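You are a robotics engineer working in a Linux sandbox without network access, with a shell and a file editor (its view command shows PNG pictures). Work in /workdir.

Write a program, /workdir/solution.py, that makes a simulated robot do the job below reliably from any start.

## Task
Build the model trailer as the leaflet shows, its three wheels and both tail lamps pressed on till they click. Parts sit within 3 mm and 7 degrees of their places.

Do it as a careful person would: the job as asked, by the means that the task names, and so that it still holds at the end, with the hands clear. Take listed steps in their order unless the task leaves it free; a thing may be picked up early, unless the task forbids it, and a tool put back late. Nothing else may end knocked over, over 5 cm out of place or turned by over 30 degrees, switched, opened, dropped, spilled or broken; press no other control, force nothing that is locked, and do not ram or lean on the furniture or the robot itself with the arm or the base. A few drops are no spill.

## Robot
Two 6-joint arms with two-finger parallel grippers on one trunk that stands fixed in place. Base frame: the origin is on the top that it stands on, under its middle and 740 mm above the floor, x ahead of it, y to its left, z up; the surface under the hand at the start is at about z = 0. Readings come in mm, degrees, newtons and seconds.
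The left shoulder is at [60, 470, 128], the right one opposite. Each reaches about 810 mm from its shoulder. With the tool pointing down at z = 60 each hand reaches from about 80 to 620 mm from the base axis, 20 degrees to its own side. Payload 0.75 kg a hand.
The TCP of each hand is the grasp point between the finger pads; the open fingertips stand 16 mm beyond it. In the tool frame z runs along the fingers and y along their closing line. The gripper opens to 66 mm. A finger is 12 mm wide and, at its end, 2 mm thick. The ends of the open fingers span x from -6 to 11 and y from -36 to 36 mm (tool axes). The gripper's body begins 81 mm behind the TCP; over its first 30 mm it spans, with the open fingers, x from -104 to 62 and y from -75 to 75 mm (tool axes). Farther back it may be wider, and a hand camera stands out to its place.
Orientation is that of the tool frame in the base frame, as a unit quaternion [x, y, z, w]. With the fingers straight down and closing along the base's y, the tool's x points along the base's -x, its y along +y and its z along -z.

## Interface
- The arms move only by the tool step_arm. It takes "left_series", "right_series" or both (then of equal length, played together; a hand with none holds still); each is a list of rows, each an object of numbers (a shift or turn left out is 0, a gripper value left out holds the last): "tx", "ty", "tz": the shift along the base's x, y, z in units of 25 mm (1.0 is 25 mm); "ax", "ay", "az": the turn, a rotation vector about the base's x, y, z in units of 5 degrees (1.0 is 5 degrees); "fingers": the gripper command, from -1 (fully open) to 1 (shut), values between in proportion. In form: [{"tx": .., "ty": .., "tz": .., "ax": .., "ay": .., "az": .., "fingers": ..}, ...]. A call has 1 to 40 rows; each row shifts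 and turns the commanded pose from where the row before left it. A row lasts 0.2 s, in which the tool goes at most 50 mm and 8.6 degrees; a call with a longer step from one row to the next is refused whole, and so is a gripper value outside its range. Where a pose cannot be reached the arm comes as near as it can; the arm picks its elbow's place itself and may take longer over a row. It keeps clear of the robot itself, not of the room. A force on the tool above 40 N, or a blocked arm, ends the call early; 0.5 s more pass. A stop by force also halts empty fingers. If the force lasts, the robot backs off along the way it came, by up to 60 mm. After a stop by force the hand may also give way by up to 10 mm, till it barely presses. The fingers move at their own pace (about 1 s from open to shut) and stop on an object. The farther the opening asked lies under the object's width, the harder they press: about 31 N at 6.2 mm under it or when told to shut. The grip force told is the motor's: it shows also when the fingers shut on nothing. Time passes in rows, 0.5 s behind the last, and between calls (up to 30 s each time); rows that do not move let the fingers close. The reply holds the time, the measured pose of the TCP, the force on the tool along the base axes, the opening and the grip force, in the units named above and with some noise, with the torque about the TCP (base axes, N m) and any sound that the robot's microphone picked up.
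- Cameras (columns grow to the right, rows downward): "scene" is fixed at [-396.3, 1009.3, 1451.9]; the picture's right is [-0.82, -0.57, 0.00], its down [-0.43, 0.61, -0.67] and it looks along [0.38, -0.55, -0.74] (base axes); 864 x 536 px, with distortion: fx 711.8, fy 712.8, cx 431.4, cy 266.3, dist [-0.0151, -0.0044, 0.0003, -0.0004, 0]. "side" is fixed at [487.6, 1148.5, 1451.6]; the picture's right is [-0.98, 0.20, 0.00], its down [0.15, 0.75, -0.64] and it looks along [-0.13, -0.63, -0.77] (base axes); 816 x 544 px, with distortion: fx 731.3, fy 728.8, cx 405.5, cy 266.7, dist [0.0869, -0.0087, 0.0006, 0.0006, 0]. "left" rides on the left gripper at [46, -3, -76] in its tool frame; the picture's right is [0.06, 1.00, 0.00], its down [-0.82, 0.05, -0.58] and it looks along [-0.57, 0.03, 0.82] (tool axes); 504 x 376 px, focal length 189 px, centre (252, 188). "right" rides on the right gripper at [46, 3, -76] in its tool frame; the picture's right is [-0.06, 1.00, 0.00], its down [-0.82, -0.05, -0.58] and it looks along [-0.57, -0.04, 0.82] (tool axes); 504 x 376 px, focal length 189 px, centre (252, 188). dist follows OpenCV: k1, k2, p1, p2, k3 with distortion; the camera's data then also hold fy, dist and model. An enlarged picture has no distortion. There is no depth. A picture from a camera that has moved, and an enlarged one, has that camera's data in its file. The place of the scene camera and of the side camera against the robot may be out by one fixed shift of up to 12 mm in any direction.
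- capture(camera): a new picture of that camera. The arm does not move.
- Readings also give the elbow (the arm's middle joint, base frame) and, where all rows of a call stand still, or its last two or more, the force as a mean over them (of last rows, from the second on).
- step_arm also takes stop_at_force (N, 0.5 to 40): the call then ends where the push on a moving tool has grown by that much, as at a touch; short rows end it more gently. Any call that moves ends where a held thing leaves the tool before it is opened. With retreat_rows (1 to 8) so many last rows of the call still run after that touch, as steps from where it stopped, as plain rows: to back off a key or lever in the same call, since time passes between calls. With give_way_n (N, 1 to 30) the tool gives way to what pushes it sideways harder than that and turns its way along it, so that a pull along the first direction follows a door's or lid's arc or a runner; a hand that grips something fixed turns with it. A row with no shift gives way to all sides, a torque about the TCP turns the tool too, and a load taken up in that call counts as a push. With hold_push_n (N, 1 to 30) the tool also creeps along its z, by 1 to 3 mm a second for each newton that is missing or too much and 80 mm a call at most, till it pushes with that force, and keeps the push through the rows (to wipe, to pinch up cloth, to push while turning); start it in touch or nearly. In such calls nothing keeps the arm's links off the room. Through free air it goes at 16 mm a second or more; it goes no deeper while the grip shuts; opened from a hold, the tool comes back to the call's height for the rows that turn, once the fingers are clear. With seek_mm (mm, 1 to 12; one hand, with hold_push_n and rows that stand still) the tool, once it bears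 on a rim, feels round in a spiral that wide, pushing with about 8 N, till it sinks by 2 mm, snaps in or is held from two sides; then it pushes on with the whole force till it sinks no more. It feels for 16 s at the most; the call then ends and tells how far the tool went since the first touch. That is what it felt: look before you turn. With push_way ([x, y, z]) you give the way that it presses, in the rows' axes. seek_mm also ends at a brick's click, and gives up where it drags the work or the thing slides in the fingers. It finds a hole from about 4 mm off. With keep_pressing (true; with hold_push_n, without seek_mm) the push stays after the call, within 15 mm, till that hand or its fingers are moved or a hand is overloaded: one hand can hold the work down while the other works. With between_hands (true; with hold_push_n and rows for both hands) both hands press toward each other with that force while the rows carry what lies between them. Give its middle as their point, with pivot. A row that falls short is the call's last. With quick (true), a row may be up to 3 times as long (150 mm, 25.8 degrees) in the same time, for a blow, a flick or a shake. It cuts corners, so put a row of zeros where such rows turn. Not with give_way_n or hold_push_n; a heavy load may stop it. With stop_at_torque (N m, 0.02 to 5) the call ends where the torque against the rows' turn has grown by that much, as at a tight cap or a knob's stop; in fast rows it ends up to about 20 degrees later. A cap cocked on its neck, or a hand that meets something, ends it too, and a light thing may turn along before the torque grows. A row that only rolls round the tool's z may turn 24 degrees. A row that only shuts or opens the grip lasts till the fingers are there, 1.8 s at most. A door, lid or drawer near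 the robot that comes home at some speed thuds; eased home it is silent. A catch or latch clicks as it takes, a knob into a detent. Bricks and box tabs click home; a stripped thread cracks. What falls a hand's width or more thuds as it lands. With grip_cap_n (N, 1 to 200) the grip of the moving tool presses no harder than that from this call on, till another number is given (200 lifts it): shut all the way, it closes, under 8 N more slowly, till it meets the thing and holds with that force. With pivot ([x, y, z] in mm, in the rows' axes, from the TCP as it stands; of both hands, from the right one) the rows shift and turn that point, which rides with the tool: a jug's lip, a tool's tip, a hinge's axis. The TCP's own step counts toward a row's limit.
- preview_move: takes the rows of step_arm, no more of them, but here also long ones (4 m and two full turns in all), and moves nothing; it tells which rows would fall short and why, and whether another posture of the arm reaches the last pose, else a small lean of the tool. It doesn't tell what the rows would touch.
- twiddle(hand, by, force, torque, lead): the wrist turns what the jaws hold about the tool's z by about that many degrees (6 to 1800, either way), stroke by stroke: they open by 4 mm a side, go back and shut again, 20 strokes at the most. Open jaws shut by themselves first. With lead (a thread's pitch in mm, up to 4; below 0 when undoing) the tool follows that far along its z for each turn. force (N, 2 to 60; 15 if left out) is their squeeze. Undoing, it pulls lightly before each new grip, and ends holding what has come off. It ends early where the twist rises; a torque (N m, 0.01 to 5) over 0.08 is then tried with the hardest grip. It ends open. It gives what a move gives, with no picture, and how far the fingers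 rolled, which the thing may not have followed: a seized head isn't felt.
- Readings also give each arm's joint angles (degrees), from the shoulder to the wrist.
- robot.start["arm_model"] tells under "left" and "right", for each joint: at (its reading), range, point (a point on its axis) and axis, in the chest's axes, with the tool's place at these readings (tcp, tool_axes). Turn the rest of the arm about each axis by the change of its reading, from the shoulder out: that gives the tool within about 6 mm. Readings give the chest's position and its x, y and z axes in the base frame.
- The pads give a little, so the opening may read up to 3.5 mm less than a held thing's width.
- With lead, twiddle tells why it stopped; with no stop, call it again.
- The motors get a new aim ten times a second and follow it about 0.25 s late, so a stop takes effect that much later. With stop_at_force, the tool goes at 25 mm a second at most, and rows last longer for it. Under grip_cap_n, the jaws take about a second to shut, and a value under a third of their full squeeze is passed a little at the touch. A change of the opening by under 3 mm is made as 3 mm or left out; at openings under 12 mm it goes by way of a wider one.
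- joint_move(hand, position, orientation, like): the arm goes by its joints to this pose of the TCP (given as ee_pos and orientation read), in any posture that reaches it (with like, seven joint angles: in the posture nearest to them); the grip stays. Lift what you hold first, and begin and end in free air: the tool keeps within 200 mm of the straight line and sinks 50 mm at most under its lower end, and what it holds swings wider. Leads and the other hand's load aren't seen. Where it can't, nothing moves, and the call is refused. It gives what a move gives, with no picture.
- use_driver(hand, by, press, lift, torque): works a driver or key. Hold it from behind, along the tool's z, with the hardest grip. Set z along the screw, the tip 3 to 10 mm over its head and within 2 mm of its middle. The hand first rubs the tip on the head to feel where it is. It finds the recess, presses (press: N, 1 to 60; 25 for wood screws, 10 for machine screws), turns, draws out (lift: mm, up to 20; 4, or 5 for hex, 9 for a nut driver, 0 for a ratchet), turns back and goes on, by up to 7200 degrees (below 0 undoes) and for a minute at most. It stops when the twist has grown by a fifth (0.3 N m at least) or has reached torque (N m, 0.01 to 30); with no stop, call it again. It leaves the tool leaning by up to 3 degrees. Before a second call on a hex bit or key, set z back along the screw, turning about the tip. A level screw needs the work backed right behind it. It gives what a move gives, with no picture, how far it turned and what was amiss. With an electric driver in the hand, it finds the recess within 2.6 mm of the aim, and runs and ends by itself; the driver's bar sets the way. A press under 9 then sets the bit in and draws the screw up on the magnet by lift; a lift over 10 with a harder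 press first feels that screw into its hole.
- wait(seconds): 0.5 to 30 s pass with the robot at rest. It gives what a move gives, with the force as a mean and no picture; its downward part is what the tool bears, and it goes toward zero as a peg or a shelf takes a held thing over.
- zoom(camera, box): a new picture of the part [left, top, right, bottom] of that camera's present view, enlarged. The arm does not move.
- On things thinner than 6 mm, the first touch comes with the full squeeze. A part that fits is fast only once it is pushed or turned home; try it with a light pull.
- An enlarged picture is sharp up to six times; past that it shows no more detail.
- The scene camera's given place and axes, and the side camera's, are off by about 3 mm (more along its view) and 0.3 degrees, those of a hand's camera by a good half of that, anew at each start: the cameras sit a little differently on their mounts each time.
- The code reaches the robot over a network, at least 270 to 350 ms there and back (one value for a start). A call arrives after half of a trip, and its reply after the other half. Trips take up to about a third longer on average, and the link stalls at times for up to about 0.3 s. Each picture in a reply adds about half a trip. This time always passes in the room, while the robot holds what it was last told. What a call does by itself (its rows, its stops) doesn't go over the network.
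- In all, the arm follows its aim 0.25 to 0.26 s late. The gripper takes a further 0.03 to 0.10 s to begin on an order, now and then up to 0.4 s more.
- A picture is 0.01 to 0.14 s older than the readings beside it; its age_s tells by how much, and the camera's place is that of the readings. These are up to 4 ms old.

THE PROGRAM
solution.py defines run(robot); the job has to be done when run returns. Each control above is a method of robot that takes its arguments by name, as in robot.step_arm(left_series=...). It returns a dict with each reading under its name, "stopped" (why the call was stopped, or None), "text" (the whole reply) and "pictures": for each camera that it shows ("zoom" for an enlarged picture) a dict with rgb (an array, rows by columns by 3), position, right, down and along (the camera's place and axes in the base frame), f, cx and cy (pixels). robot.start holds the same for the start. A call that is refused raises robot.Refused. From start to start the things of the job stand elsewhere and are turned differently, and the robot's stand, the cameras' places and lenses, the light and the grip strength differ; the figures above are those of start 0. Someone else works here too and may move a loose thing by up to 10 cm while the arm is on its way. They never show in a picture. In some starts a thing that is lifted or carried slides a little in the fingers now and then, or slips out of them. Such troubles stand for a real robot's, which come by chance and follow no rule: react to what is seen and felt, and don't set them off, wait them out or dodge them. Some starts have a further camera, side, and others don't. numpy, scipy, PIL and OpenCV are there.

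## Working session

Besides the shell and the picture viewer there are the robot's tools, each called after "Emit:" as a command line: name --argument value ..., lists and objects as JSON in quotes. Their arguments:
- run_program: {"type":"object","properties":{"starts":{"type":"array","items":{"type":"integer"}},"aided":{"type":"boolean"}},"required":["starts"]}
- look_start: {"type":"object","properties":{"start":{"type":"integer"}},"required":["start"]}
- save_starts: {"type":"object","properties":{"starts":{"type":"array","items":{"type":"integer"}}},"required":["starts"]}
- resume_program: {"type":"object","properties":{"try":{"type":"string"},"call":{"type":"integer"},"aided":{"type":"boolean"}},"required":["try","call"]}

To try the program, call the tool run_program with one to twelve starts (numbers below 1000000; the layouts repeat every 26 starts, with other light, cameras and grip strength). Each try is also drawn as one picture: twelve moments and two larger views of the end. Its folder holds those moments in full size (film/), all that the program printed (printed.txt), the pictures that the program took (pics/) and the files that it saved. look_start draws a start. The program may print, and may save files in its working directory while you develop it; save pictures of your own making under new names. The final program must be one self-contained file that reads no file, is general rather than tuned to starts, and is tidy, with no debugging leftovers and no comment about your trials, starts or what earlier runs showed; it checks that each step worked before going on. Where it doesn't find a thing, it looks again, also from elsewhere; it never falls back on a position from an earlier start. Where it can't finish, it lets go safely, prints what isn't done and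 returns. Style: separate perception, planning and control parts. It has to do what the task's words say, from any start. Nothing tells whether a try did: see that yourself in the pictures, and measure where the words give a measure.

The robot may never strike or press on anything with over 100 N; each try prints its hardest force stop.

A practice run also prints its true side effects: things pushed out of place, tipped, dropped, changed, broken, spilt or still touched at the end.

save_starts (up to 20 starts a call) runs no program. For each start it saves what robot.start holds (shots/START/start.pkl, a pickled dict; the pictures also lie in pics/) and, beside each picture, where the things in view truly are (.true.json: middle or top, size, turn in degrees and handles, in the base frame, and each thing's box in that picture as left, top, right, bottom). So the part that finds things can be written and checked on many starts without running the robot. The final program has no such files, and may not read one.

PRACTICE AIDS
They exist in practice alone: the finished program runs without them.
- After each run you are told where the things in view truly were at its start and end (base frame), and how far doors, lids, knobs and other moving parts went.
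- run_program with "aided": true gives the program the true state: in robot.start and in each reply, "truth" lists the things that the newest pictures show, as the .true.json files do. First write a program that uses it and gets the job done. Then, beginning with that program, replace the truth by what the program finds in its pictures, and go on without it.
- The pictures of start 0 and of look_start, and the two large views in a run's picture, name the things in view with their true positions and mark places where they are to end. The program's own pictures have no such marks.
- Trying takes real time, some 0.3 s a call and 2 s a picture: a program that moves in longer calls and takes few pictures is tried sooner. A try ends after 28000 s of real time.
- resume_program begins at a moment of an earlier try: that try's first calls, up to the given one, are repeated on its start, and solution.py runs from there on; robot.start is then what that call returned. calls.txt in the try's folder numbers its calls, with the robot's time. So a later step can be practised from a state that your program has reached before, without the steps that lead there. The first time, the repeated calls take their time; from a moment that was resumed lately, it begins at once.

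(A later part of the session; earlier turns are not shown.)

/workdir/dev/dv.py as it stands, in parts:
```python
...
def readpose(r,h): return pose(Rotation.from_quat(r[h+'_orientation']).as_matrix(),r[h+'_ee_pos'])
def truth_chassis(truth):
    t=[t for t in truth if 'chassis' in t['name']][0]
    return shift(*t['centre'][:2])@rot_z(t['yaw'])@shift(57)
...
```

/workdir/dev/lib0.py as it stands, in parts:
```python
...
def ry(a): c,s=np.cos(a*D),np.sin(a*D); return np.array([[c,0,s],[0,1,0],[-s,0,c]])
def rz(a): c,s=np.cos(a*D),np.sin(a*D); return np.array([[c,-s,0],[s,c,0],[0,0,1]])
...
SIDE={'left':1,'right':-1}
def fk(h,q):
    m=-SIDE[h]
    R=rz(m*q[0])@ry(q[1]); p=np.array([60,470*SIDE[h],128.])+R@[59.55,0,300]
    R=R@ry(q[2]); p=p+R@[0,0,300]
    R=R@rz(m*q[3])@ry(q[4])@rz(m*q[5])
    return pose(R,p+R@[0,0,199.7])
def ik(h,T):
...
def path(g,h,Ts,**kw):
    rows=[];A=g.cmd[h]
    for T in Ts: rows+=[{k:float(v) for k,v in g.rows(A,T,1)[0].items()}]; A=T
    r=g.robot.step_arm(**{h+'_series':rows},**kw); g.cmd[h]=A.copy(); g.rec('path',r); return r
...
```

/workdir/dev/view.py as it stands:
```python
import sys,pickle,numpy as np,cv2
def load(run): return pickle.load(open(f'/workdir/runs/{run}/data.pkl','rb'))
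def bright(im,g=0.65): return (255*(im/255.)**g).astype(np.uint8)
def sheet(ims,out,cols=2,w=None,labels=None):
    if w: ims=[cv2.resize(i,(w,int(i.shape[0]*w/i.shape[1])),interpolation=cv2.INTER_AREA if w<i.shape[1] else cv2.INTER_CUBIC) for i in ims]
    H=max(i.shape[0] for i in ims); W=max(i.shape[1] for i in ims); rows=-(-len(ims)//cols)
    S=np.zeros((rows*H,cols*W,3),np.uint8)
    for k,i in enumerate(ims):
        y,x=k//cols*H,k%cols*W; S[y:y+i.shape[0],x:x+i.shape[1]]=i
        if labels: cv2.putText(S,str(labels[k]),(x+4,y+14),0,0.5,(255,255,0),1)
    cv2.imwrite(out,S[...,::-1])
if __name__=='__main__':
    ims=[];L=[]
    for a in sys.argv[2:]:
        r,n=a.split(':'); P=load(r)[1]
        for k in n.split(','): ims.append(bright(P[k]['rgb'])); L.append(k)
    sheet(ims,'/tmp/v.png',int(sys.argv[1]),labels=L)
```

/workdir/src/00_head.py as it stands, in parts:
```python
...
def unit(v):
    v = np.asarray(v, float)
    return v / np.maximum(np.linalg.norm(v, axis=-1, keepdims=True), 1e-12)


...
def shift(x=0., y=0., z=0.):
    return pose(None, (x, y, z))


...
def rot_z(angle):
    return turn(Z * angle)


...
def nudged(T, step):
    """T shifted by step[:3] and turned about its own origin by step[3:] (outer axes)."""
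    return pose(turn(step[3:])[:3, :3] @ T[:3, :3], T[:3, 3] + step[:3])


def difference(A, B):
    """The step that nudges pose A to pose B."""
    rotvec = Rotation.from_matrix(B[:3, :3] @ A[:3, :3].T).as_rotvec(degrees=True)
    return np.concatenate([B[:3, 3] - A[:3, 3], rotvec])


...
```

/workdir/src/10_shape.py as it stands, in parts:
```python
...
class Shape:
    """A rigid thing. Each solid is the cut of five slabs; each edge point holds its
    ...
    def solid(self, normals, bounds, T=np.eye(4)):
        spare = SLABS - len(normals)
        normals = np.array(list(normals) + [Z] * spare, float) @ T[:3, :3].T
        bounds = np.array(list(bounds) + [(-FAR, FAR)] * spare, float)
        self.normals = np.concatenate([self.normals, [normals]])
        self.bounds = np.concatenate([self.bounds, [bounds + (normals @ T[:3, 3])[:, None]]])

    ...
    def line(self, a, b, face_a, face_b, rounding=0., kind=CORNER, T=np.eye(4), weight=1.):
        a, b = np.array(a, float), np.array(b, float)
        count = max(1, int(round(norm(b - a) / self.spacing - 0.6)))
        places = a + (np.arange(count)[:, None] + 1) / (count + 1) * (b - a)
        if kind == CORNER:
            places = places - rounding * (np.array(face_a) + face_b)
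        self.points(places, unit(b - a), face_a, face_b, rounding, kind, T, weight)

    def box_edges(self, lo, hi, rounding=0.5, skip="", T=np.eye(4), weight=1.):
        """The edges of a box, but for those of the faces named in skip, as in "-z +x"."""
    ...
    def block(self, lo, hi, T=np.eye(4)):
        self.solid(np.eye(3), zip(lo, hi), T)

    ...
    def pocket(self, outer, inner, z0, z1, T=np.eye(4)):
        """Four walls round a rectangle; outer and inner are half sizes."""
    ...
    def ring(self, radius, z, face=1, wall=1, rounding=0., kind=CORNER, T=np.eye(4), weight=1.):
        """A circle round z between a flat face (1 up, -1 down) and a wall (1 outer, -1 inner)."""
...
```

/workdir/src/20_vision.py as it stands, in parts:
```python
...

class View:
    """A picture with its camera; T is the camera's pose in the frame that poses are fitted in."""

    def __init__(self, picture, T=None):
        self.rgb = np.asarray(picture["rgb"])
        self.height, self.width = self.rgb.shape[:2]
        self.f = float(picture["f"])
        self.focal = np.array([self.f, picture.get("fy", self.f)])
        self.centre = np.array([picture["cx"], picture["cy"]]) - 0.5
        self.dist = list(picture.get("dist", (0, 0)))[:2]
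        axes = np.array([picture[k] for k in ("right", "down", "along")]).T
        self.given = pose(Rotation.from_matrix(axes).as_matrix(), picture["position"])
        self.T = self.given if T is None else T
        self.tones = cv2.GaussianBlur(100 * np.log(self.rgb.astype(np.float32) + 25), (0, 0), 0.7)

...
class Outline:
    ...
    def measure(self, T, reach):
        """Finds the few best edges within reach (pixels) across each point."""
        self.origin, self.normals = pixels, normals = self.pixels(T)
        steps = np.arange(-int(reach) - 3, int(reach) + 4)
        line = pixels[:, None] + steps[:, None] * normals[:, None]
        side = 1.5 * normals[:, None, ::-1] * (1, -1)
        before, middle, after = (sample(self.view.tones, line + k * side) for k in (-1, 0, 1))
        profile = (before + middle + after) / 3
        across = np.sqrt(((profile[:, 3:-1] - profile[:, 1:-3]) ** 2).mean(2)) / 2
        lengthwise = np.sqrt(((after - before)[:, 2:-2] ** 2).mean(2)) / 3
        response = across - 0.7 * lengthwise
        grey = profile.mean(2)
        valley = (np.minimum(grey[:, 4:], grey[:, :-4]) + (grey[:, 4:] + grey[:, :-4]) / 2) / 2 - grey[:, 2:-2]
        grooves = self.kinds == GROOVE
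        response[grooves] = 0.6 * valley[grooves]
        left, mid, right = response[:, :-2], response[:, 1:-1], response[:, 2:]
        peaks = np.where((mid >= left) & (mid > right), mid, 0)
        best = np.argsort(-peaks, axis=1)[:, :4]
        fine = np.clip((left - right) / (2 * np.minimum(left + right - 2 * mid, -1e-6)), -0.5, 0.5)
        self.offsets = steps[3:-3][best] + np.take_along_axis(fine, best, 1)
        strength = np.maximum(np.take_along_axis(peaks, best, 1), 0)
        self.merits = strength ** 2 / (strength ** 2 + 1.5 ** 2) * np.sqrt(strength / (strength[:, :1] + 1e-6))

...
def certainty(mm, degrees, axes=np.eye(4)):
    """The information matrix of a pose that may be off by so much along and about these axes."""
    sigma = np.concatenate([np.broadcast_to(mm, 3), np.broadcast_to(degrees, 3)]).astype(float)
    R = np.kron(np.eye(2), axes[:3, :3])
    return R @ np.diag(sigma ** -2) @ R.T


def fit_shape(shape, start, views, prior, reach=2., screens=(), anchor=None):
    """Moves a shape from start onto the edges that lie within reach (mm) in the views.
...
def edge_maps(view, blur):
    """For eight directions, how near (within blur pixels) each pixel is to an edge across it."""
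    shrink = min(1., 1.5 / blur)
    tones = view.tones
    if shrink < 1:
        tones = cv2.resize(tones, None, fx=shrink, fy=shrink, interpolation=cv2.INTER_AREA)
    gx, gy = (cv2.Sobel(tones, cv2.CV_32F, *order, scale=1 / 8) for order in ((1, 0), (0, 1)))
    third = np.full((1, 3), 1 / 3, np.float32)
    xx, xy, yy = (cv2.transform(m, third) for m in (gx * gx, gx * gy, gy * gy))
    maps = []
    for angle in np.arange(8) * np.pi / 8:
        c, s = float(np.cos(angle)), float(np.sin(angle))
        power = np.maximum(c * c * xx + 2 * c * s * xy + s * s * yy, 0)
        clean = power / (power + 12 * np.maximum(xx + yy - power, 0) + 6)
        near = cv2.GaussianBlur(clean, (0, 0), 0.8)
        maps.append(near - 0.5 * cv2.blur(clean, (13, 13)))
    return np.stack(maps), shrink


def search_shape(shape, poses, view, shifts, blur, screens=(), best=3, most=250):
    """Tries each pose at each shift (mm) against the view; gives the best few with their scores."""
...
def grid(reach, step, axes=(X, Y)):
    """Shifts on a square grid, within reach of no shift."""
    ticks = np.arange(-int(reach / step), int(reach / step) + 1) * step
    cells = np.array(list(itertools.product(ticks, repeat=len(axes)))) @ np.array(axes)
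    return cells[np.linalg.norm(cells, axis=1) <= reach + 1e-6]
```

View /tmp/v.png

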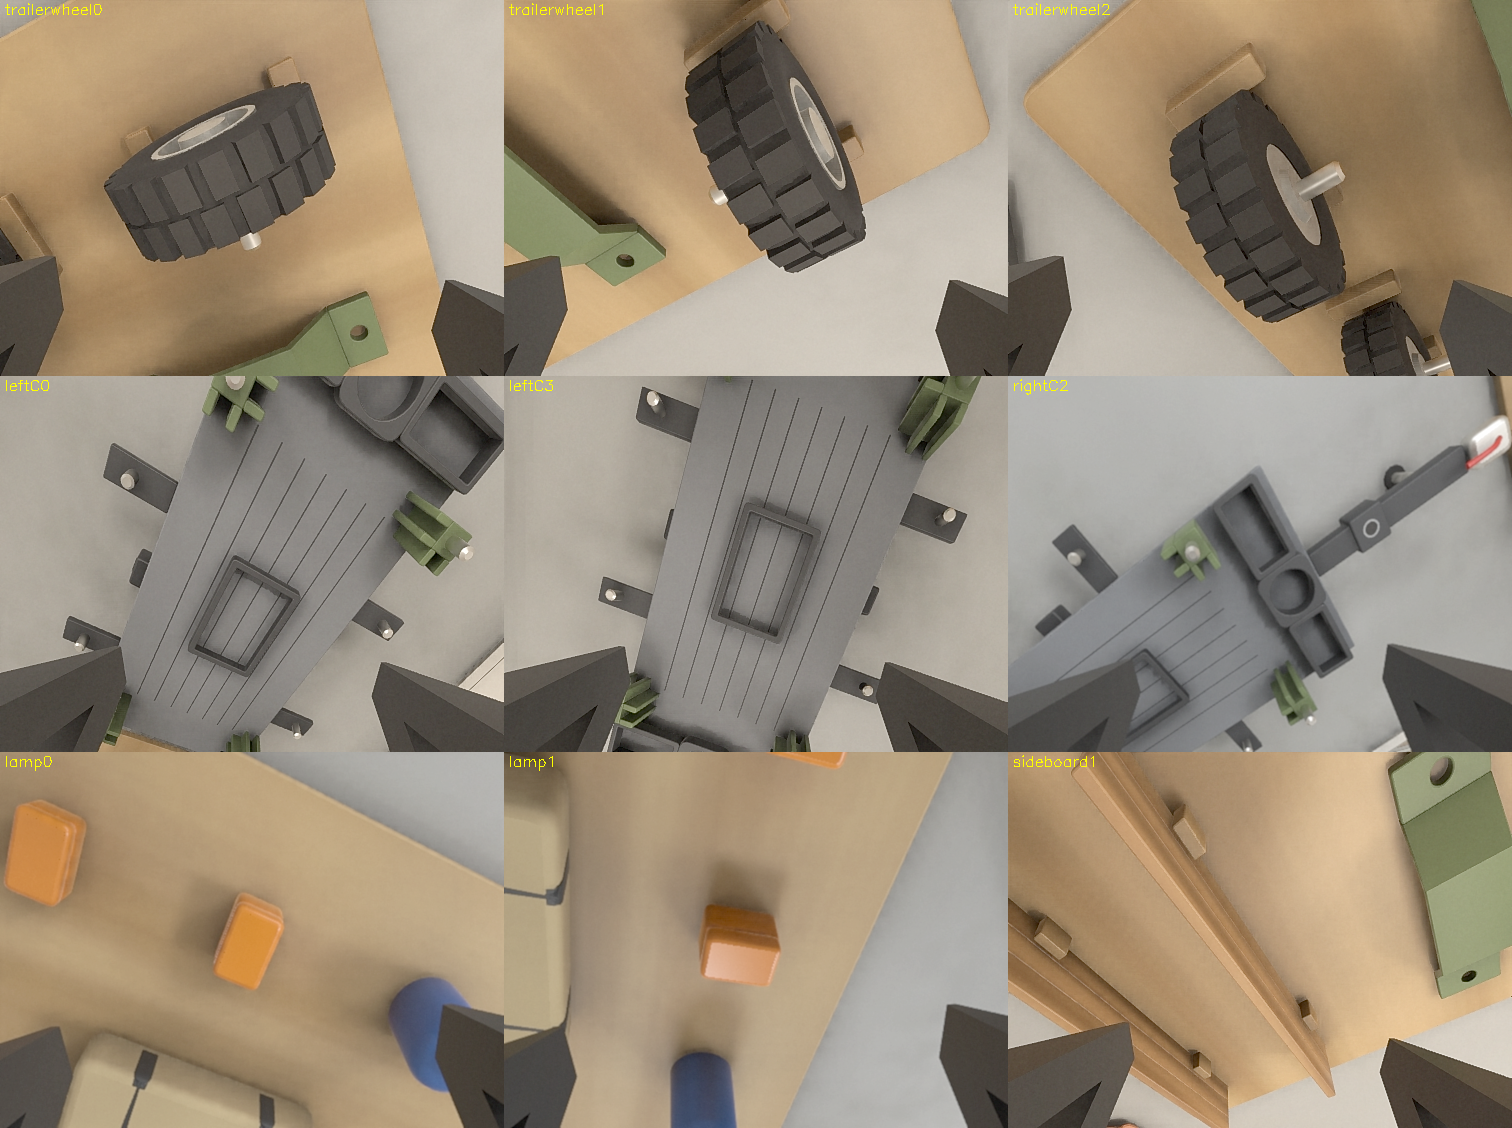

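```bash
cd /workdir && cat solution.py | head -70; python - <<'E'
import sys,pickle; sys.path.insert(0,'dev')
from view import *
L,P=load('008_start4')
k,c,r=L[10]; print(k,{a:b for a,b in r.items() if a!='truth'})
p=P['leftC0']; print({a:b for a,b in p.items() if a not in('rgb','read','truth')})
s=pickle.load(open('shots/0/start.pkl','rb')); print(s.keys()); print(s['arm_model']['left'])
import json,glob
names=set()
for f in glob.glob('shots/*/pics/*.true.json')+glob.glob('shots/*/*.true.json'):
    j=json.load(open(f))
    for t in (j if isinstance(j,list) else j.get('things',[])): names.add(t['name'])
print(names)
E
```

```text
import sys; sys.path.insert(0,'/workdir/dev')
from lib0 import *
def run(robot):
    g=Rig(robot); s=robot.start; rng=np.random.default_rng(1)
    T={}
    for t in s['truth']: T.setdefault(t['name'],[]).append(t)
    ch=T['trailer chassis'][0]; Rc=rz(ch['yaw']); c=np.array(ch['centre'])+Rc@[57,0,0]
    home=dict(g.cmd); Z2=[126,10,378,198]; Z3=[168,60,336,185]
    for h in SIDE:
        # parts
        names=['trailer wheel','trailer mudguard','long side board','short end board'] if h=='left' else ['jerry can','model gas bottle','model tool chest','roof tent case','roof rack']
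        X=[(n.split()[-2]+n.split()[-1],np.array(T[n][0]['centre'])) for n in names]
        if h=='right':
            t=T['roof tent case'][0]; X.append(('lamp',np.array(t['centre'])+rz(t['yaw'])@[5,-65,-3]))
        for n,x in X:
            for k,(roll,lean) in enumerate([(0,0),(80,20),(-100,-20)]):
                if jm(g,h,aimed(h,x,150,0,roll,lean)): g.pic(f'{n}{k}',h,Z2 if n[-4:] in('oard','rack','uard') else Z3)
        jm(g,h,aimed(h,c,250,15))
        for k,(dx,tilt,roll,lean) in enumerate([(0,10,0,0),(50,15,90,0),(-90,10,-90,0),(0,20,170,0),(-140,30,0,20),(60,45,0,0),(0,35,40,-30),(-100,45,-40,0)]):
            if jm(g,h,aimed(h,c+Rc@[dx,0,0],205,tilt,roll,lean)): g.pic(f'{h}C{k}',h,Z2)
        q0=ik(h,aimed(h,c,175,12)); jm(g,h,aimed(h,c,220,12)); jm(g,h,fk(h,q0)); g.log.append(('mark',h,None))
        for k in range(16):
            jm(g,h,fk(h,q0+rng.uniform(-1,1,6)*[1,1.5,1.5,1.5,1.5,1.5])); g.pic(f'{h}S{k}',h,Z2)
        jm(g,h,aimed(h,c,250,15))
        jm(g,h,pose(DOWN,[300,SIDE[h]*470,300])@pose(ry(-30)))
        for k,f in enumerate([-1,-0.3,0.4,1]):
            g.grip(h,f); g.pic(f'{h}F{k}',h); g.pic(f'{h}Fz{k}',h,[160,100,344,237])
        jm(g,h,home[h])
        g.save()
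jm {'stopped': None, 'text': 'time: 37.2\nleft_ee_pos: [359.7, 211.9, 85.1]\nleft_orientation: [-0.349, 0.921, 0.094, 0.145]\nleft_contact_force: [-0.1, 1.5, 0.8]\nleft_wrist_torque: [-0.12, 0.04, -0.1]\nleft_finger_gap: 66.0\nleft_gripper_force: 0.1\nleft_joint angles: [50.3, 15.2, 0.0, 100.3, -20.4, 70.7, 99.7]\nleft_elbow: [147.1, 365.0, 402.0]\nright_ee_pos: [321.2, -431.0, 310.7]\nright_orientation: [-0.001, 1.0, -0.002, -0.007]\nright_contact_force: [0.2, 0.2, 0.6]\nright_wrist_torque: [-0.02, 0.02, -0.03]\nright_finger_gap: 66.0\nright_gripper_force: 0.0\nright_joint angles: [8.5, -15.5, 0.0, 90.6, -0.1, 105.8, 8.4]\nright_elbow: [36.9, -473.0, 432.9]\nchest position: [-0.0, 0.0, 128.1]\nchest axes: [[1.0, 0.0, 0.0], [0.0, 1.0, 0.0], [0.0, 0.0, 1.0]]', 'time': 37.2, 'left_ee_pos': [359.7, 211.9, 85.1], 'left_orientation': [-0.349, 0.921, 0.094, 0.145], 'left_contact_force': [-0.1, 1.5, 0.8], 'left_wrist_torque': [-0.12, 0.04, -0.1], 'left_finger_gap': 66.0, 'left_gripper_force': 0.1, 'left_joint angles': [50.3, 15.2, 0.0, 100.3, -20.4, 70.7, 99.7], 'left_elbow': [147.1, 365.0, 402.0], 'right_ee_pos': [321.2, -431.0, 310.7], 'right_orientation': [-0.001, 1.0, -0.002, -0.007], 'right_contact_force': [0.2, 0.2, 0.6], 'right_wrist_torque': [-0.02, 0.02, -0.03], 'right_finger_gap': 66.0, 'right_gripper_force': 0.0, 'right_joint angles': [8.5, -15.5, 0.0, 90.6, -0.1, 105.8, 8.4], 'right_elbow': [36.9, -473.0, 432.9], 'chest position': [-0.0, 0.0, 128.1], 'chest axes': [[1.0, 0.0, 0.0], [0.0, 1.0, 0.0], [0.0, 0.0, 1.0]]}
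{'position': array([294.5,  20.1, 221.8]), 'right': array([ 0.8568,  0.5156, -0.0076]), 'down': array([ 0.3794, -0.6205,  0.6862]), 'along': array([ 0.3491, -0.5909, -0.7273]), 'f': 377.5, 'cx': 252.0, 'cy': 356.0, 'age_s': 0.047, 'cam': 'left', 'keys': ['stopped', 'text', '2.00 times; it has an f, cx and cy of its own', 'truth', 'pictures'], 'box': [126, 10, 378, 198]}
dict_keys(['stopped', 'text', 'time', 'left_ee_pos', 'left_orientation', 'left_contact_force', 'left_wrist_torque', 'left_finger_gap', 'left_gripper_force', 'left_joint angles', 'left_elbow', 'right_ee_pos', 'right_orientation', 'right_contact_force', 'right_wrist_torque', 'right_finger_gap', 'right_gripper_force', 'right_joint angles', 'right_elbow', 'chest position', 'chest axes', 'pictures', 'arm_model'])
{'at': [0.04, -2.06, 0.0, 78.58, -0.12, 104.58, -0.35], 'range': [[-175.0, 175.0], [-104.0, 70.0], [0.0, 0.0], [2.0, 178.0], [-175.0, 175.0], [-105.0, 126.0], [-175.0, 175.0]], 'point': [[60.0, 470.0, -48.0], [60.0, 470.0, 0.0], [60.0, 470.0, 0.0], [108.7, 470.0, 302.0], [303.2, 469.8, 348.6], [400.4, 469.8, 371.9], [398.4, 470.0, 267.2]], 'axis': [[0.0, 0.0, -1.0], [0.0007, 1.0, 0.0], [0.0, 0.0, 0.0], [0.0007, 1.0, 0.0], [-0.9725, 0.0007, -0.2331], [0.0002, 1.0, 0.002], [0.0192, -0.002, 0.9998]], 'slides': [False, False, False, False, False, False, False], 'tcp': [396.7, 470.2, 172.2], 'tool_axes': [[-0.9998, 0.0056, 0.0184], [0.0056, 1.0, 0.0019], [-0.0184, 0.002, -0.9998]]}
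{'jerry can', 'roof rack', 'model tool chest', 'model gas bottle', 'trailer mudguard', 'short end board', 'roof tent case', 'trailer wheel', 'trailer chassis', 'long side board'}
```

```bash
cd /workdir && python dev/view.py 3 008_start7:trailerwheel0,trailerwheel1,trailerwheel2,toolchest0,toolchest1,toolchest2,leftF0,leftF2,jerrycan1
```

```text
(no output)
```

View /tmp/v.png

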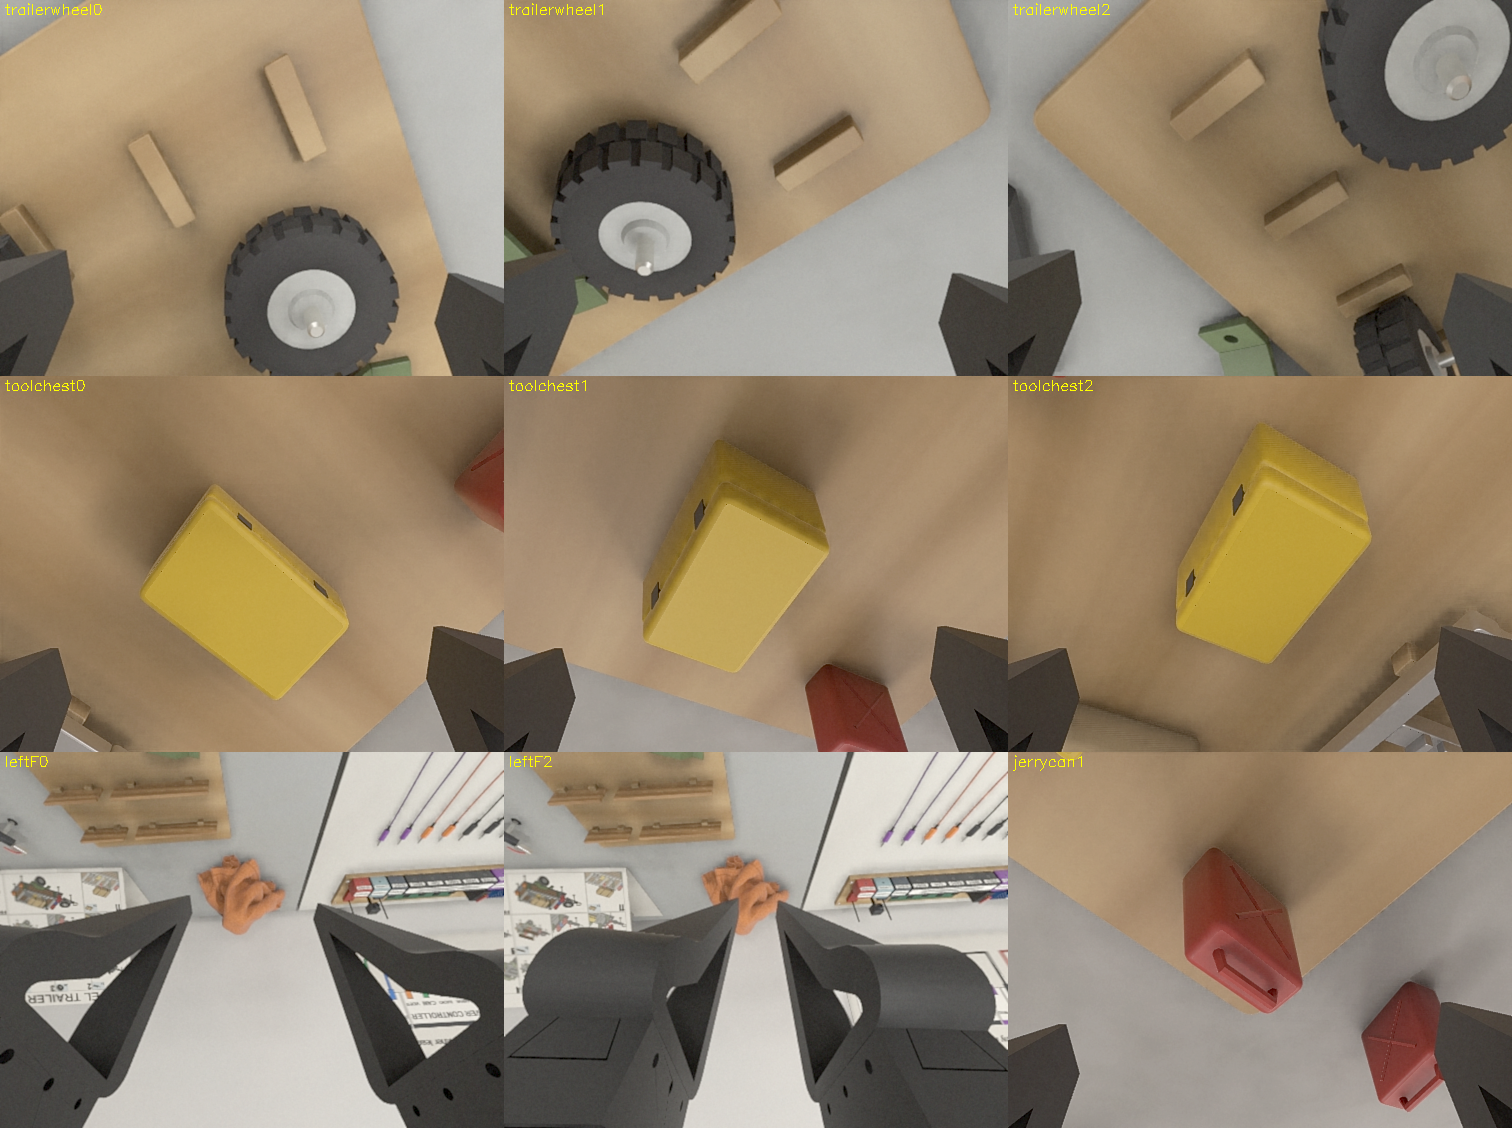

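```bash
cd /workdir && python - <<'E'
import sys,pickle; sys.path.insert(0,'dev')
from view import *
np.set_printoptions(precision=2,suppress=True,linewidth=200)
ims=[]
for run in ['008_start4','008_start7','008_start15']:
    L,P=load(run)
    for n in ['toolchest1','leftFz0']:
        im=P[n]['rgb'].astype(np.float32); hp=im-cv2.GaussianBlur(im,(0,0),3)
        flat=cv2.GaussianBlur(np.abs(hp).sum(2),(0,0),6); m=flat<np.percentile(flat,40)
        v=hp[m]; print(run,n,'cov',np.cov(v.T).ravel()[[0,1,2,4,5,8]], 'lag1',np.mean(hp[:,1:,1][m[:,1:]]*hp[:,:-1,1][m[:,1:]]).round(2))
    for n in ['lamp1','gasbottle1','toolchest1','jerrycan1']:
        im=P[n]['rgb']; hsv=cv2.cvtColor(im,cv2.COLOR_RGB2HSV); m=(hsv[...,1]>150).astype(np.uint8)
        k,lab,st,ce=cv2.connectedComponentsWithStats(m); i=1+np.argmax(st[1:,4]/(1+np.hypot(*(ce[1:]-[252,188]).T)/30)**2); x,y=np.clip(ce[i].astype(int),[80,90],[424,286])
        ims.append(cv2.resize(bright(im[y-90:y+90,x-80:x+80]),None,fx=2.2,fy=2.2,interpolation=cv2.INTER_CUBIC))
sheet(ims,'/tmp/v.png',4)
E
```

```text
008_start4 toolchest1 cov [0.83 0.61 0.58 0.83 0.58 0.79] lag1 0.32
008_start4 leftFz0 cov [1.6  1.22 1.21 1.61 1.22 1.6 ] lag1 0.6
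008_start7 toolchest1 cov [1.15 0.85 0.83 1.12 0.82 1.1 ] lag1 0.43
008_start7 leftFz0 cov [1.78 1.36 1.35 1.79 1.36 1.78] lag1 0.68
008_start15 toolchest1 cov [3.7  2.9  2.83 3.68 2.83 3.59] lag1 1.43
008_start15 leftFz0 cov [4.19 3.28 3.27 4.2  3.28 4.19] lag1 1.59Traceback (most recent call last):
  File "<stdin>", line 12, in <module>
KeyError: 'lamp1'
```

View /tmp/v.png

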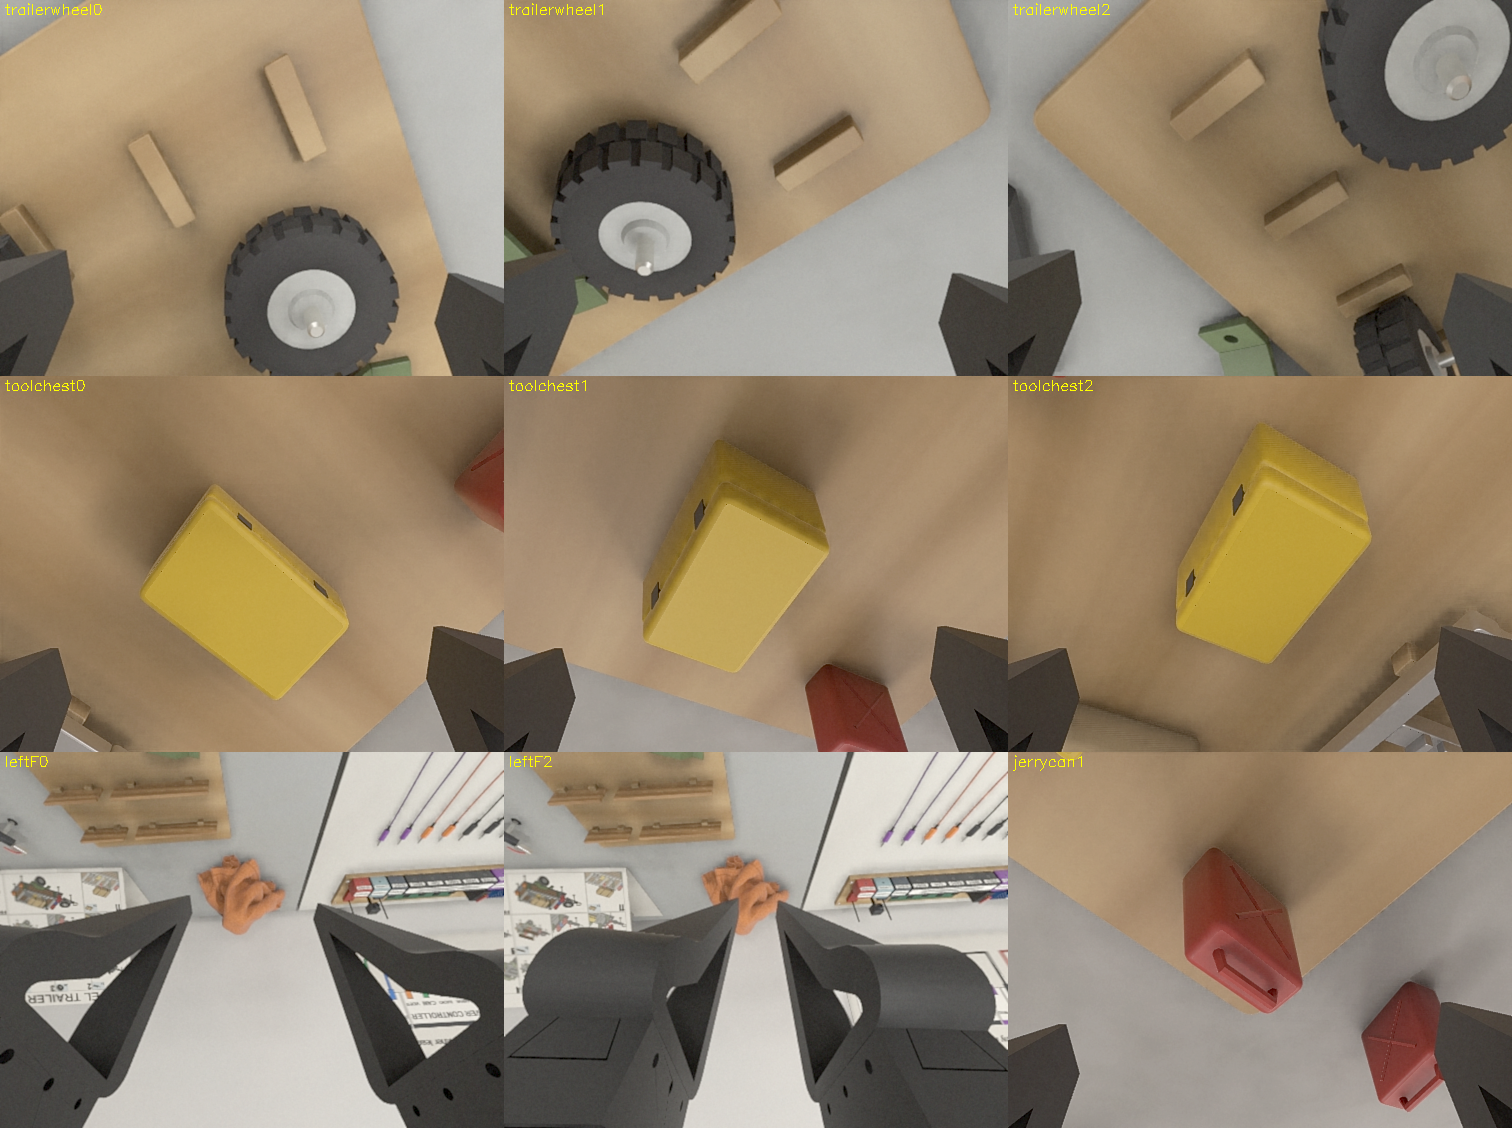

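```bash
cd /workdir && python - <<'E'
import re
s=open('src/20_vision.py').read()
s=s.replace('''class View:
    """A picture''','''# Brightness and two colour differences, which count more because they hold less grain.
TONES = np.array([[1 / 3, 1 / 3, 1 / 3], [1, 0, -1], [0.6, -1.2, 0.6]], np.float32)


class View:
    """A picture''')
s=s.replace("self.tones = cv2.GaussianBlur(100 * np.log(self.rgb.astype(np.float32) + 25), (0, 0), 0.7)","self.smooth = cv2.GaussianBlur(self.rgb.astype(np.float32), (0, 0), 0.7)\n        self.tones = cv2.transform(self.smooth, TONES)")
s=s.replace("** 2).mean(2)) / 2\n        lengthwise = np.sqrt(((after - before)[:, 2:-2] ** 2).mean(2)) / 3","** 2).sum(2)) / 2\n        lengthwise = np.sqrt(((after - before)[:, 2:-2] ** 2).sum(2)) / 3")
s=s.replace("grey = profile.mean(2)","grey = profile[..., 0]")
s=s.replace("peaks = np.where((mid >= left) & (mid > right), mid, 0)","peaks = np.where((mid >= left) & (mid > right), 100 * mid / (grey[:, 3:-3] + 25), 0)")
s=s.replace("    tones = view.tones\n","    tones = cv2.transform(100 * np.log(view.smooth + 25), TONES)\n")
s=s.replace("third = np.full((1, 3), 1 / 3, np.float32)\n    xx, xy, yy = (cv2.transform(m, third) for","xx, xy, yy = (cv2.transform(m, np.ones((1, 3), np.float32)) for")
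open('src/20_vision.py','w').write(s)
E
cat > src/12_models.py <<'E'
def mirrors(sx=(1, -1), sy=(1, -1)):
    return [np.diag([a, b, 1., 1.]) for a in sx for b in sy]


# The chassis frame lies on the table under the middle of the four posts, with x to the rear.
DECK = 47.
AXLE = shift(8, 0, 28)


def chassis_shape():
    s = Shape(2.5)
    s.box((-114, -48, 41), (96, 48, DECK), 0.7)
    for y in range(-30, 31, 10):
        s.line((-68, y, DECK + 0.1), (68, y, DECK + 0.1), Z, Z, kind=GROOVE)
    s.pocket((25.5, 17.5), (22.5, 14.5), DECK, 53)
    for M in mirrors():
        s.box((70, 38, DECK), (80, 48, 79), 0.5, "-x -y", M)
        for a, b in ((-5, -2.4), (2.4, 5)):
            s.box((64, 43 + a, DECK), (70, 43 + b, 79), 0.4, "+x", M)
            s.box((75 + a, 32, DECK), (75 + b, 38, 79), 0.4, "+y", M)
        s.rod(2.4, 79, 90, M @ shift(75, 43))
        s.box((33, 48, 41), (45, 74, 45), 0.6, "-y", shift(8) @ M)
        s.rod(2.4, 45, 53, shift(8) @ M @ shift(39, 64))
    for M in mirrors(sx=(1,)):
        s.pocket((10.5, 17.5), (7.5, 15), DECK, 57, M @ shift(-99, 30.5))
        s.box((-7, 0, -7), (7, 53.8, 7), 1.2, "-y", AXLE @ M)
        s.box((87, 32, DECK), (91, 40, 55), 0.5, "", M)
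        for x in (82, -100):
            s.rod(2.5, 2, 41, M @ shift(x, 34))
            s.ring(6, 2, T=M @ shift(x, 34))
    s.box_edges((-13, -13, DECK), (13, 13, 57), 1.0, "-y +y", shift(-99))
    s.ring(10.35, 57, 1, -1, 0.3, T=shift(-99))
    s.block((-13, -13, DECK), (13, 13, 56.7), shift(-99))
    s.box((-191, -6, 35), (-114, 6, 45), 1., "+x -x")
    s.box((-152, -8, 31), (-136, 8, 46.8), 1.2)
    s.ring(6, 2, T=shift(-178))
    s.block((-210, -6, 33), (-191, 6, 54))
    return s


def finger_shape(side):
    """One finger in the tool frame, with its tip on the middle plane."""
    s = Shape(1.5)
    M = np.diag([1., side, 1., 1.])
    faces = [((1, 0, 0.19), (8.1, 0, 16.2)), ((0, 1, 0.46), (0, 1.56, 16.2)),
             ((-1, 0, 0.37), (-2, 0, 16.2)), ((0, -1, 0.1), (0, 0, 16.2))]
    s.solid([unit(n) for n, _ in faces] + [Z], [(-FAR, unit(n) @ p) for n, p in faces] + [(-60, 16.2)], M)
    s.block((-20, 6, -56), (28, 26, -42), M)
    return s


CHASSIS = chassis_shape()
FINGERS = {side: finger_shape(side) for side in (1, -1)}


E
cat > /tmp/t1.py <<'E'
exec(open('/workdir/dev/dv.py').read())
import lib0
out={}
for run in ['008_start4','008_start7','008_start15']:
    L,P=load(run)
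    for h in ('left','right'):
        obs=[]
        names=[n for n in P if n.startswith(h+'S')]+[n for n in P if n.startswith(h+'C')]
        E=None
        for n in names:
            p=P[n]; v=View(p); R=readpose(p['read'],h)
            tr=[t for t in p['truth'] if 'chassis' in t['name']]
            if tr: C=truth_chassis(p['truth'])
            scr=[(FINGERS[s],R@shift(0,s*33),1.5) for s in(1,-1)]
            if E is None:
                c=search_shape(CHASSIS,[C@rot_z(a) for a in(-6,-3,0,3,6)],v,grid(24,3),4,scr)
                f=max((fit_shape(CHASSIS,T,[v],certainty(20,5),4,scr) for _,T in c),key=lambda f:f.support)
            else:
                T=shift(*R[:3,3])@E@shift(*-R[:3,3])@C
                f=fit_shape(CHASSIS,T,[v],certainty(20,5),4,scr)
            f=fit_shape(CHASSIS,f.T,[v],certainty(20,5),1.5,scr)
            if f.support>0.7:
                if E is None: E=shift(*-R[:3,3])@f.T@inv(C)@shift(*R[:3,3])
                obs.append((n,v.given,R,inv(v.given)@f.T,f.information,C,p['read']))
        print(run,h,len(obs),len(names),difference(np.eye(4),E))
        out[run,h]=obs
pickle.dump(out,open('/tmp/obs.pkl','wb'))
E
python /tmp/t1.py
```

```text
008_start4 left 24 24 [-1.59 -0.18  3.63 -1.06  2.11  2.62]
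008_start4 right 24 24 [ 1.16 -1.43 -1.24 -0.4   0.17  1.62]
008_start7 left 24 24 [ 0.74  1.32  0.12 -1.21  2.72  6.59]
008_start7 right 24 24 [ 0.73  2.65 -4.93  0.33 -0.19 -0.02]
008_start15 left 23 24 [-4.27 -4.23  2.28 -1.3  -1.09 -2.59]
008_start15 right 24 24 [ 0.45  0.4  -4.77  0.84 -0.05 -0.08]
```

```bash
cd /workdir && cat > /tmp/t2.py <<'E'
exec(open('/workdir/dev/dv.py').read())
import lib0
from scipy.optimize import least_squares
out=pickle.load(open('/tmp/obs.pkl','rb'))
def grav(h,q):
    # lever arms
    T=lib0.fk(h,q); w=T[:3,3]-199.7*T[:3,2]; com=T[:3,3]-110*T[:3,2]; S=np.array([60,470*lib0.SIDE[h],128.])
    m=-lib0.SIDE[h]; R=lib0.rz(m*q[0])@lib0.ry(q[1]); e=S+R@[59.55,0,300]; R3=R@lib0.ry(q[2]); R4=R3@lib0.rz(m*q[3])
    tq=lambda p,a,L:sum(mm*np.cross(x-p,[0,0,-9.81e-3])@a for mm,x in L)
    L=[(0.9,com),(0.65,(e+w)/2),(0.8,(S+2*e)/3)]
    return np.array([0,tq(S,R[:,1],L),tq(e,R[:,1],L[:2]),tq(w,m*R3[:,2],L[:1]),tq(w,R4[:,1],L[:1]),0])
for (run,h),obs in out.items():
    obs=obs[:3]+[o for o in obs if 'C' in o[0]]
    M=[inv(o[2])@o[1] for o in out[run,h]]; M0=nudged(M[0],np.mean([difference(M[0],m) for m in M],0))
    Rs=[o[1]@inv(M0) for o in obs]; Q=[lib0.ik(h,R) for R in Rs]; G=[grav(h,q) for q in Q]; C0=obs[0][5]
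    def err(x,kind):
        E=[]
        for o,R,q,g in zip(obs,Rs,Q,G):
            if kind=='A': T=nudged(R,x[:6])
            else: T=lib0.fk(h,q+x[:6]+(x[15:21]*g if kind in 'CD' else 0))
            if kind=='D': T=shift(*x[21:24])@T
            cam=T@nudged(M0,x[6:12]); C=nudged(C0,np.r_[x[12:14],0,0,0,x[14]])
            E.append(difference(C@shift(0,0,47),cam@o[3]@shift(0,0,47)))
        return np.array(E)
    for kind in 'ABCD':
        sig=np.r_[[5]*6,2,2,3,.3,.3,.3,1,1,1,1,.3,.5,1,1,1,3,3,3]
        r=least_squares(lambda x:np.r_[(err(x,kind)/[.3,.3,.3,.15,.15,.15]).ravel(),x/sig],np.zeros(24),loss='soft_l1')
        e=err(r.x,kind); print(run,h,kind,'rms',e.std(0),'x',r.x[:6],r.x[6:15] if kind=='C' else '',r.x[16:20] if kind in 'CD' else '')
E
python /tmp/t2.py
```

```text
008_start4 left A rms [1.12 0.26 1.1  0.3  0.35 0.23] x [ 1.44 -0.2   0.53  1.38 -2.16 -3.78]  
008_start4 left B rms [0.08 0.21 0.25 0.05 0.05 0.03] x [ 0.49  0.17 -0.13 -1.85  0.13 -1.88]  
008_start4 left C rms [0.07 0.15 0.22 0.06 0.05 0.03] x [ 0.47 -0.05  0.17 -1.85  0.11 -1.9 ] [ 1.08  0.02  2.46 -0.15 -0.17  0.   -0.52  1.42  0.3 ] [ 0.02 -0.05 -0.02  0.05]
008_start4 left D rms [0.07 0.15 0.21 0.06 0.05 0.03] x [ 0.51 -0.07  0.14 -1.85  0.1  -1.91]  [ 0.02 -0.04  0.    0.06]
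008_start4 right A rms [0.4  0.53 0.41 0.08 0.15 0.12] x [-0.35  1.9   0.96  0.29 -0.38  0.37]  
008_start4 right B rms [0.14 0.21 0.18 0.06 0.1  0.05] x [ 0.26 -0.06 -0.15 -0.23 -0.28  1.56]  
008_start4 right C rms [0.13 0.22 0.18 0.06 0.09 0.04] x [ 0.23 -0.14 -0.68 -0.19 -0.34  1.51] [ 0.7   0.2   0.15 -0.    0.05  0.    0.1   0.07  0.4 ] [ 0.    0.17 -0.04  0.04]
008_start4 right D rms [0.15 0.21 0.18 0.05 0.09 0.03] x [ 0.19 -0.03 -0.72 -0.19 -0.4   1.5 ]  [-0.    0.18  0.    0.07]
008_start7 left A rms [1.14 0.85 1.46 0.4  0.37 0.08] x [ 0.2  -1.77  0.31  1.15 -2.58 -4.37]  
008_start7 left B rms [0.1  0.12 0.11 0.05 0.03 0.04] x [ 0.8   0.06 -0.06 -2.13  0.1  -5.11]  
008_start7 left C rms [0.09 0.12 0.11 0.05 0.03 0.03] x [ 0.8   0.16 -0.19 -2.13  0.1  -5.11] [ 0.64 -0.9  -0.45  0.07  0.04  0.03 -0.4   1.79  0.21] [-0.01  0.03 -0.03 -0.07]
008_start7 left D rms [0.09 0.11 0.11 0.05 0.02 0.03] x [ 0.85  0.12 -0.21 -2.13  0.02 -5.1 ]  [-0.01  0.07  0.02 -0.04]
008_start7 right A rms [0.58 0.38 1.18 0.08 0.12 0.23] x [ 1.11 -1.98  6.27 -0.26  0.1   1.11]  
008_start7 right B rms [0.42 0.21 0.48 0.2  0.15 0.07] x [ 0.   -0.01 -0.63 -0.29  1.02  0.16]  
008_start7 right C rms [0.54 0.23 0.4  0.18 0.12 0.07] x [-0.05 -0.36 -1.71 -0.18  0.95  0.08] [ 1.65  0.62 -1.43 -0.17 -0.03 -0.01 -0.13 -0.32 -0.06] [0.02 0.33 0.36 0.43]
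008_start7 right D rms [0.53 0.24 0.39 0.18 0.13 0.06] x [-0.04 -0.38 -1.72 -0.19  0.92  0.06]  [0.02 0.35 0.39 0.43]
008_start15 left A rms [1.28 0.49 1.19 0.1  0.28 0.17] x [2.8  5.05 0.91 1.3  0.53 0.75]  
008_start15 left B rms [0.11 0.16 0.24 0.06 0.04 0.06] x [-0.57  0.25 -0.27  0.05  1.39  2.49]  
008_start15 left C rms [0.13 0.12 0.18 0.07 0.05 0.06] x [-0.56  0.24  0.66  0.02  1.43  2.46] [-1.08  0.2   0.42 -0.01  0.15 -0.01 -0.36  0.76  0.37] [-0.   -0.22  0.17 -0.35]
008_start15 left D rms [0.14 0.12 0.17 0.07 0.05 0.04] x [-0.52  0.29  0.76  0.01  1.31  2.49]  [-0.01 -0.22  0.19 -0.35]
008_start15 right A rms [7.44 4.57 1.45 0.16 0.19 1.54] x [-9.15 -8.57  4.02 -0.66  0.02  4.43]  
008_start15 right B rms [7.09 4.49 1.36 0.07 0.06 1.66] x [ 1.   -1.61  1.05 -0.24  1.12  0.31]  
008_start15 right C rms [7.15 4.42 0.63 0.2  0.18 1.5 ] x [ 1.03 -4.21  7.83 -0.52  0.07  0.83] [-4.4   0.61 -0.33  0.13  0.05 -0.01 -0.25 -3.77  2.92] [ 0.29 -1.42 -1.47  1.76]
008_start15 right D rms [7.28 4.38 0.71 0.25 0.19 1.47] x [ 0.43 -6.56 10.61 -0.53 -0.79  0.99]  [ 0.42 -1.56 -2.02  2.34]
```

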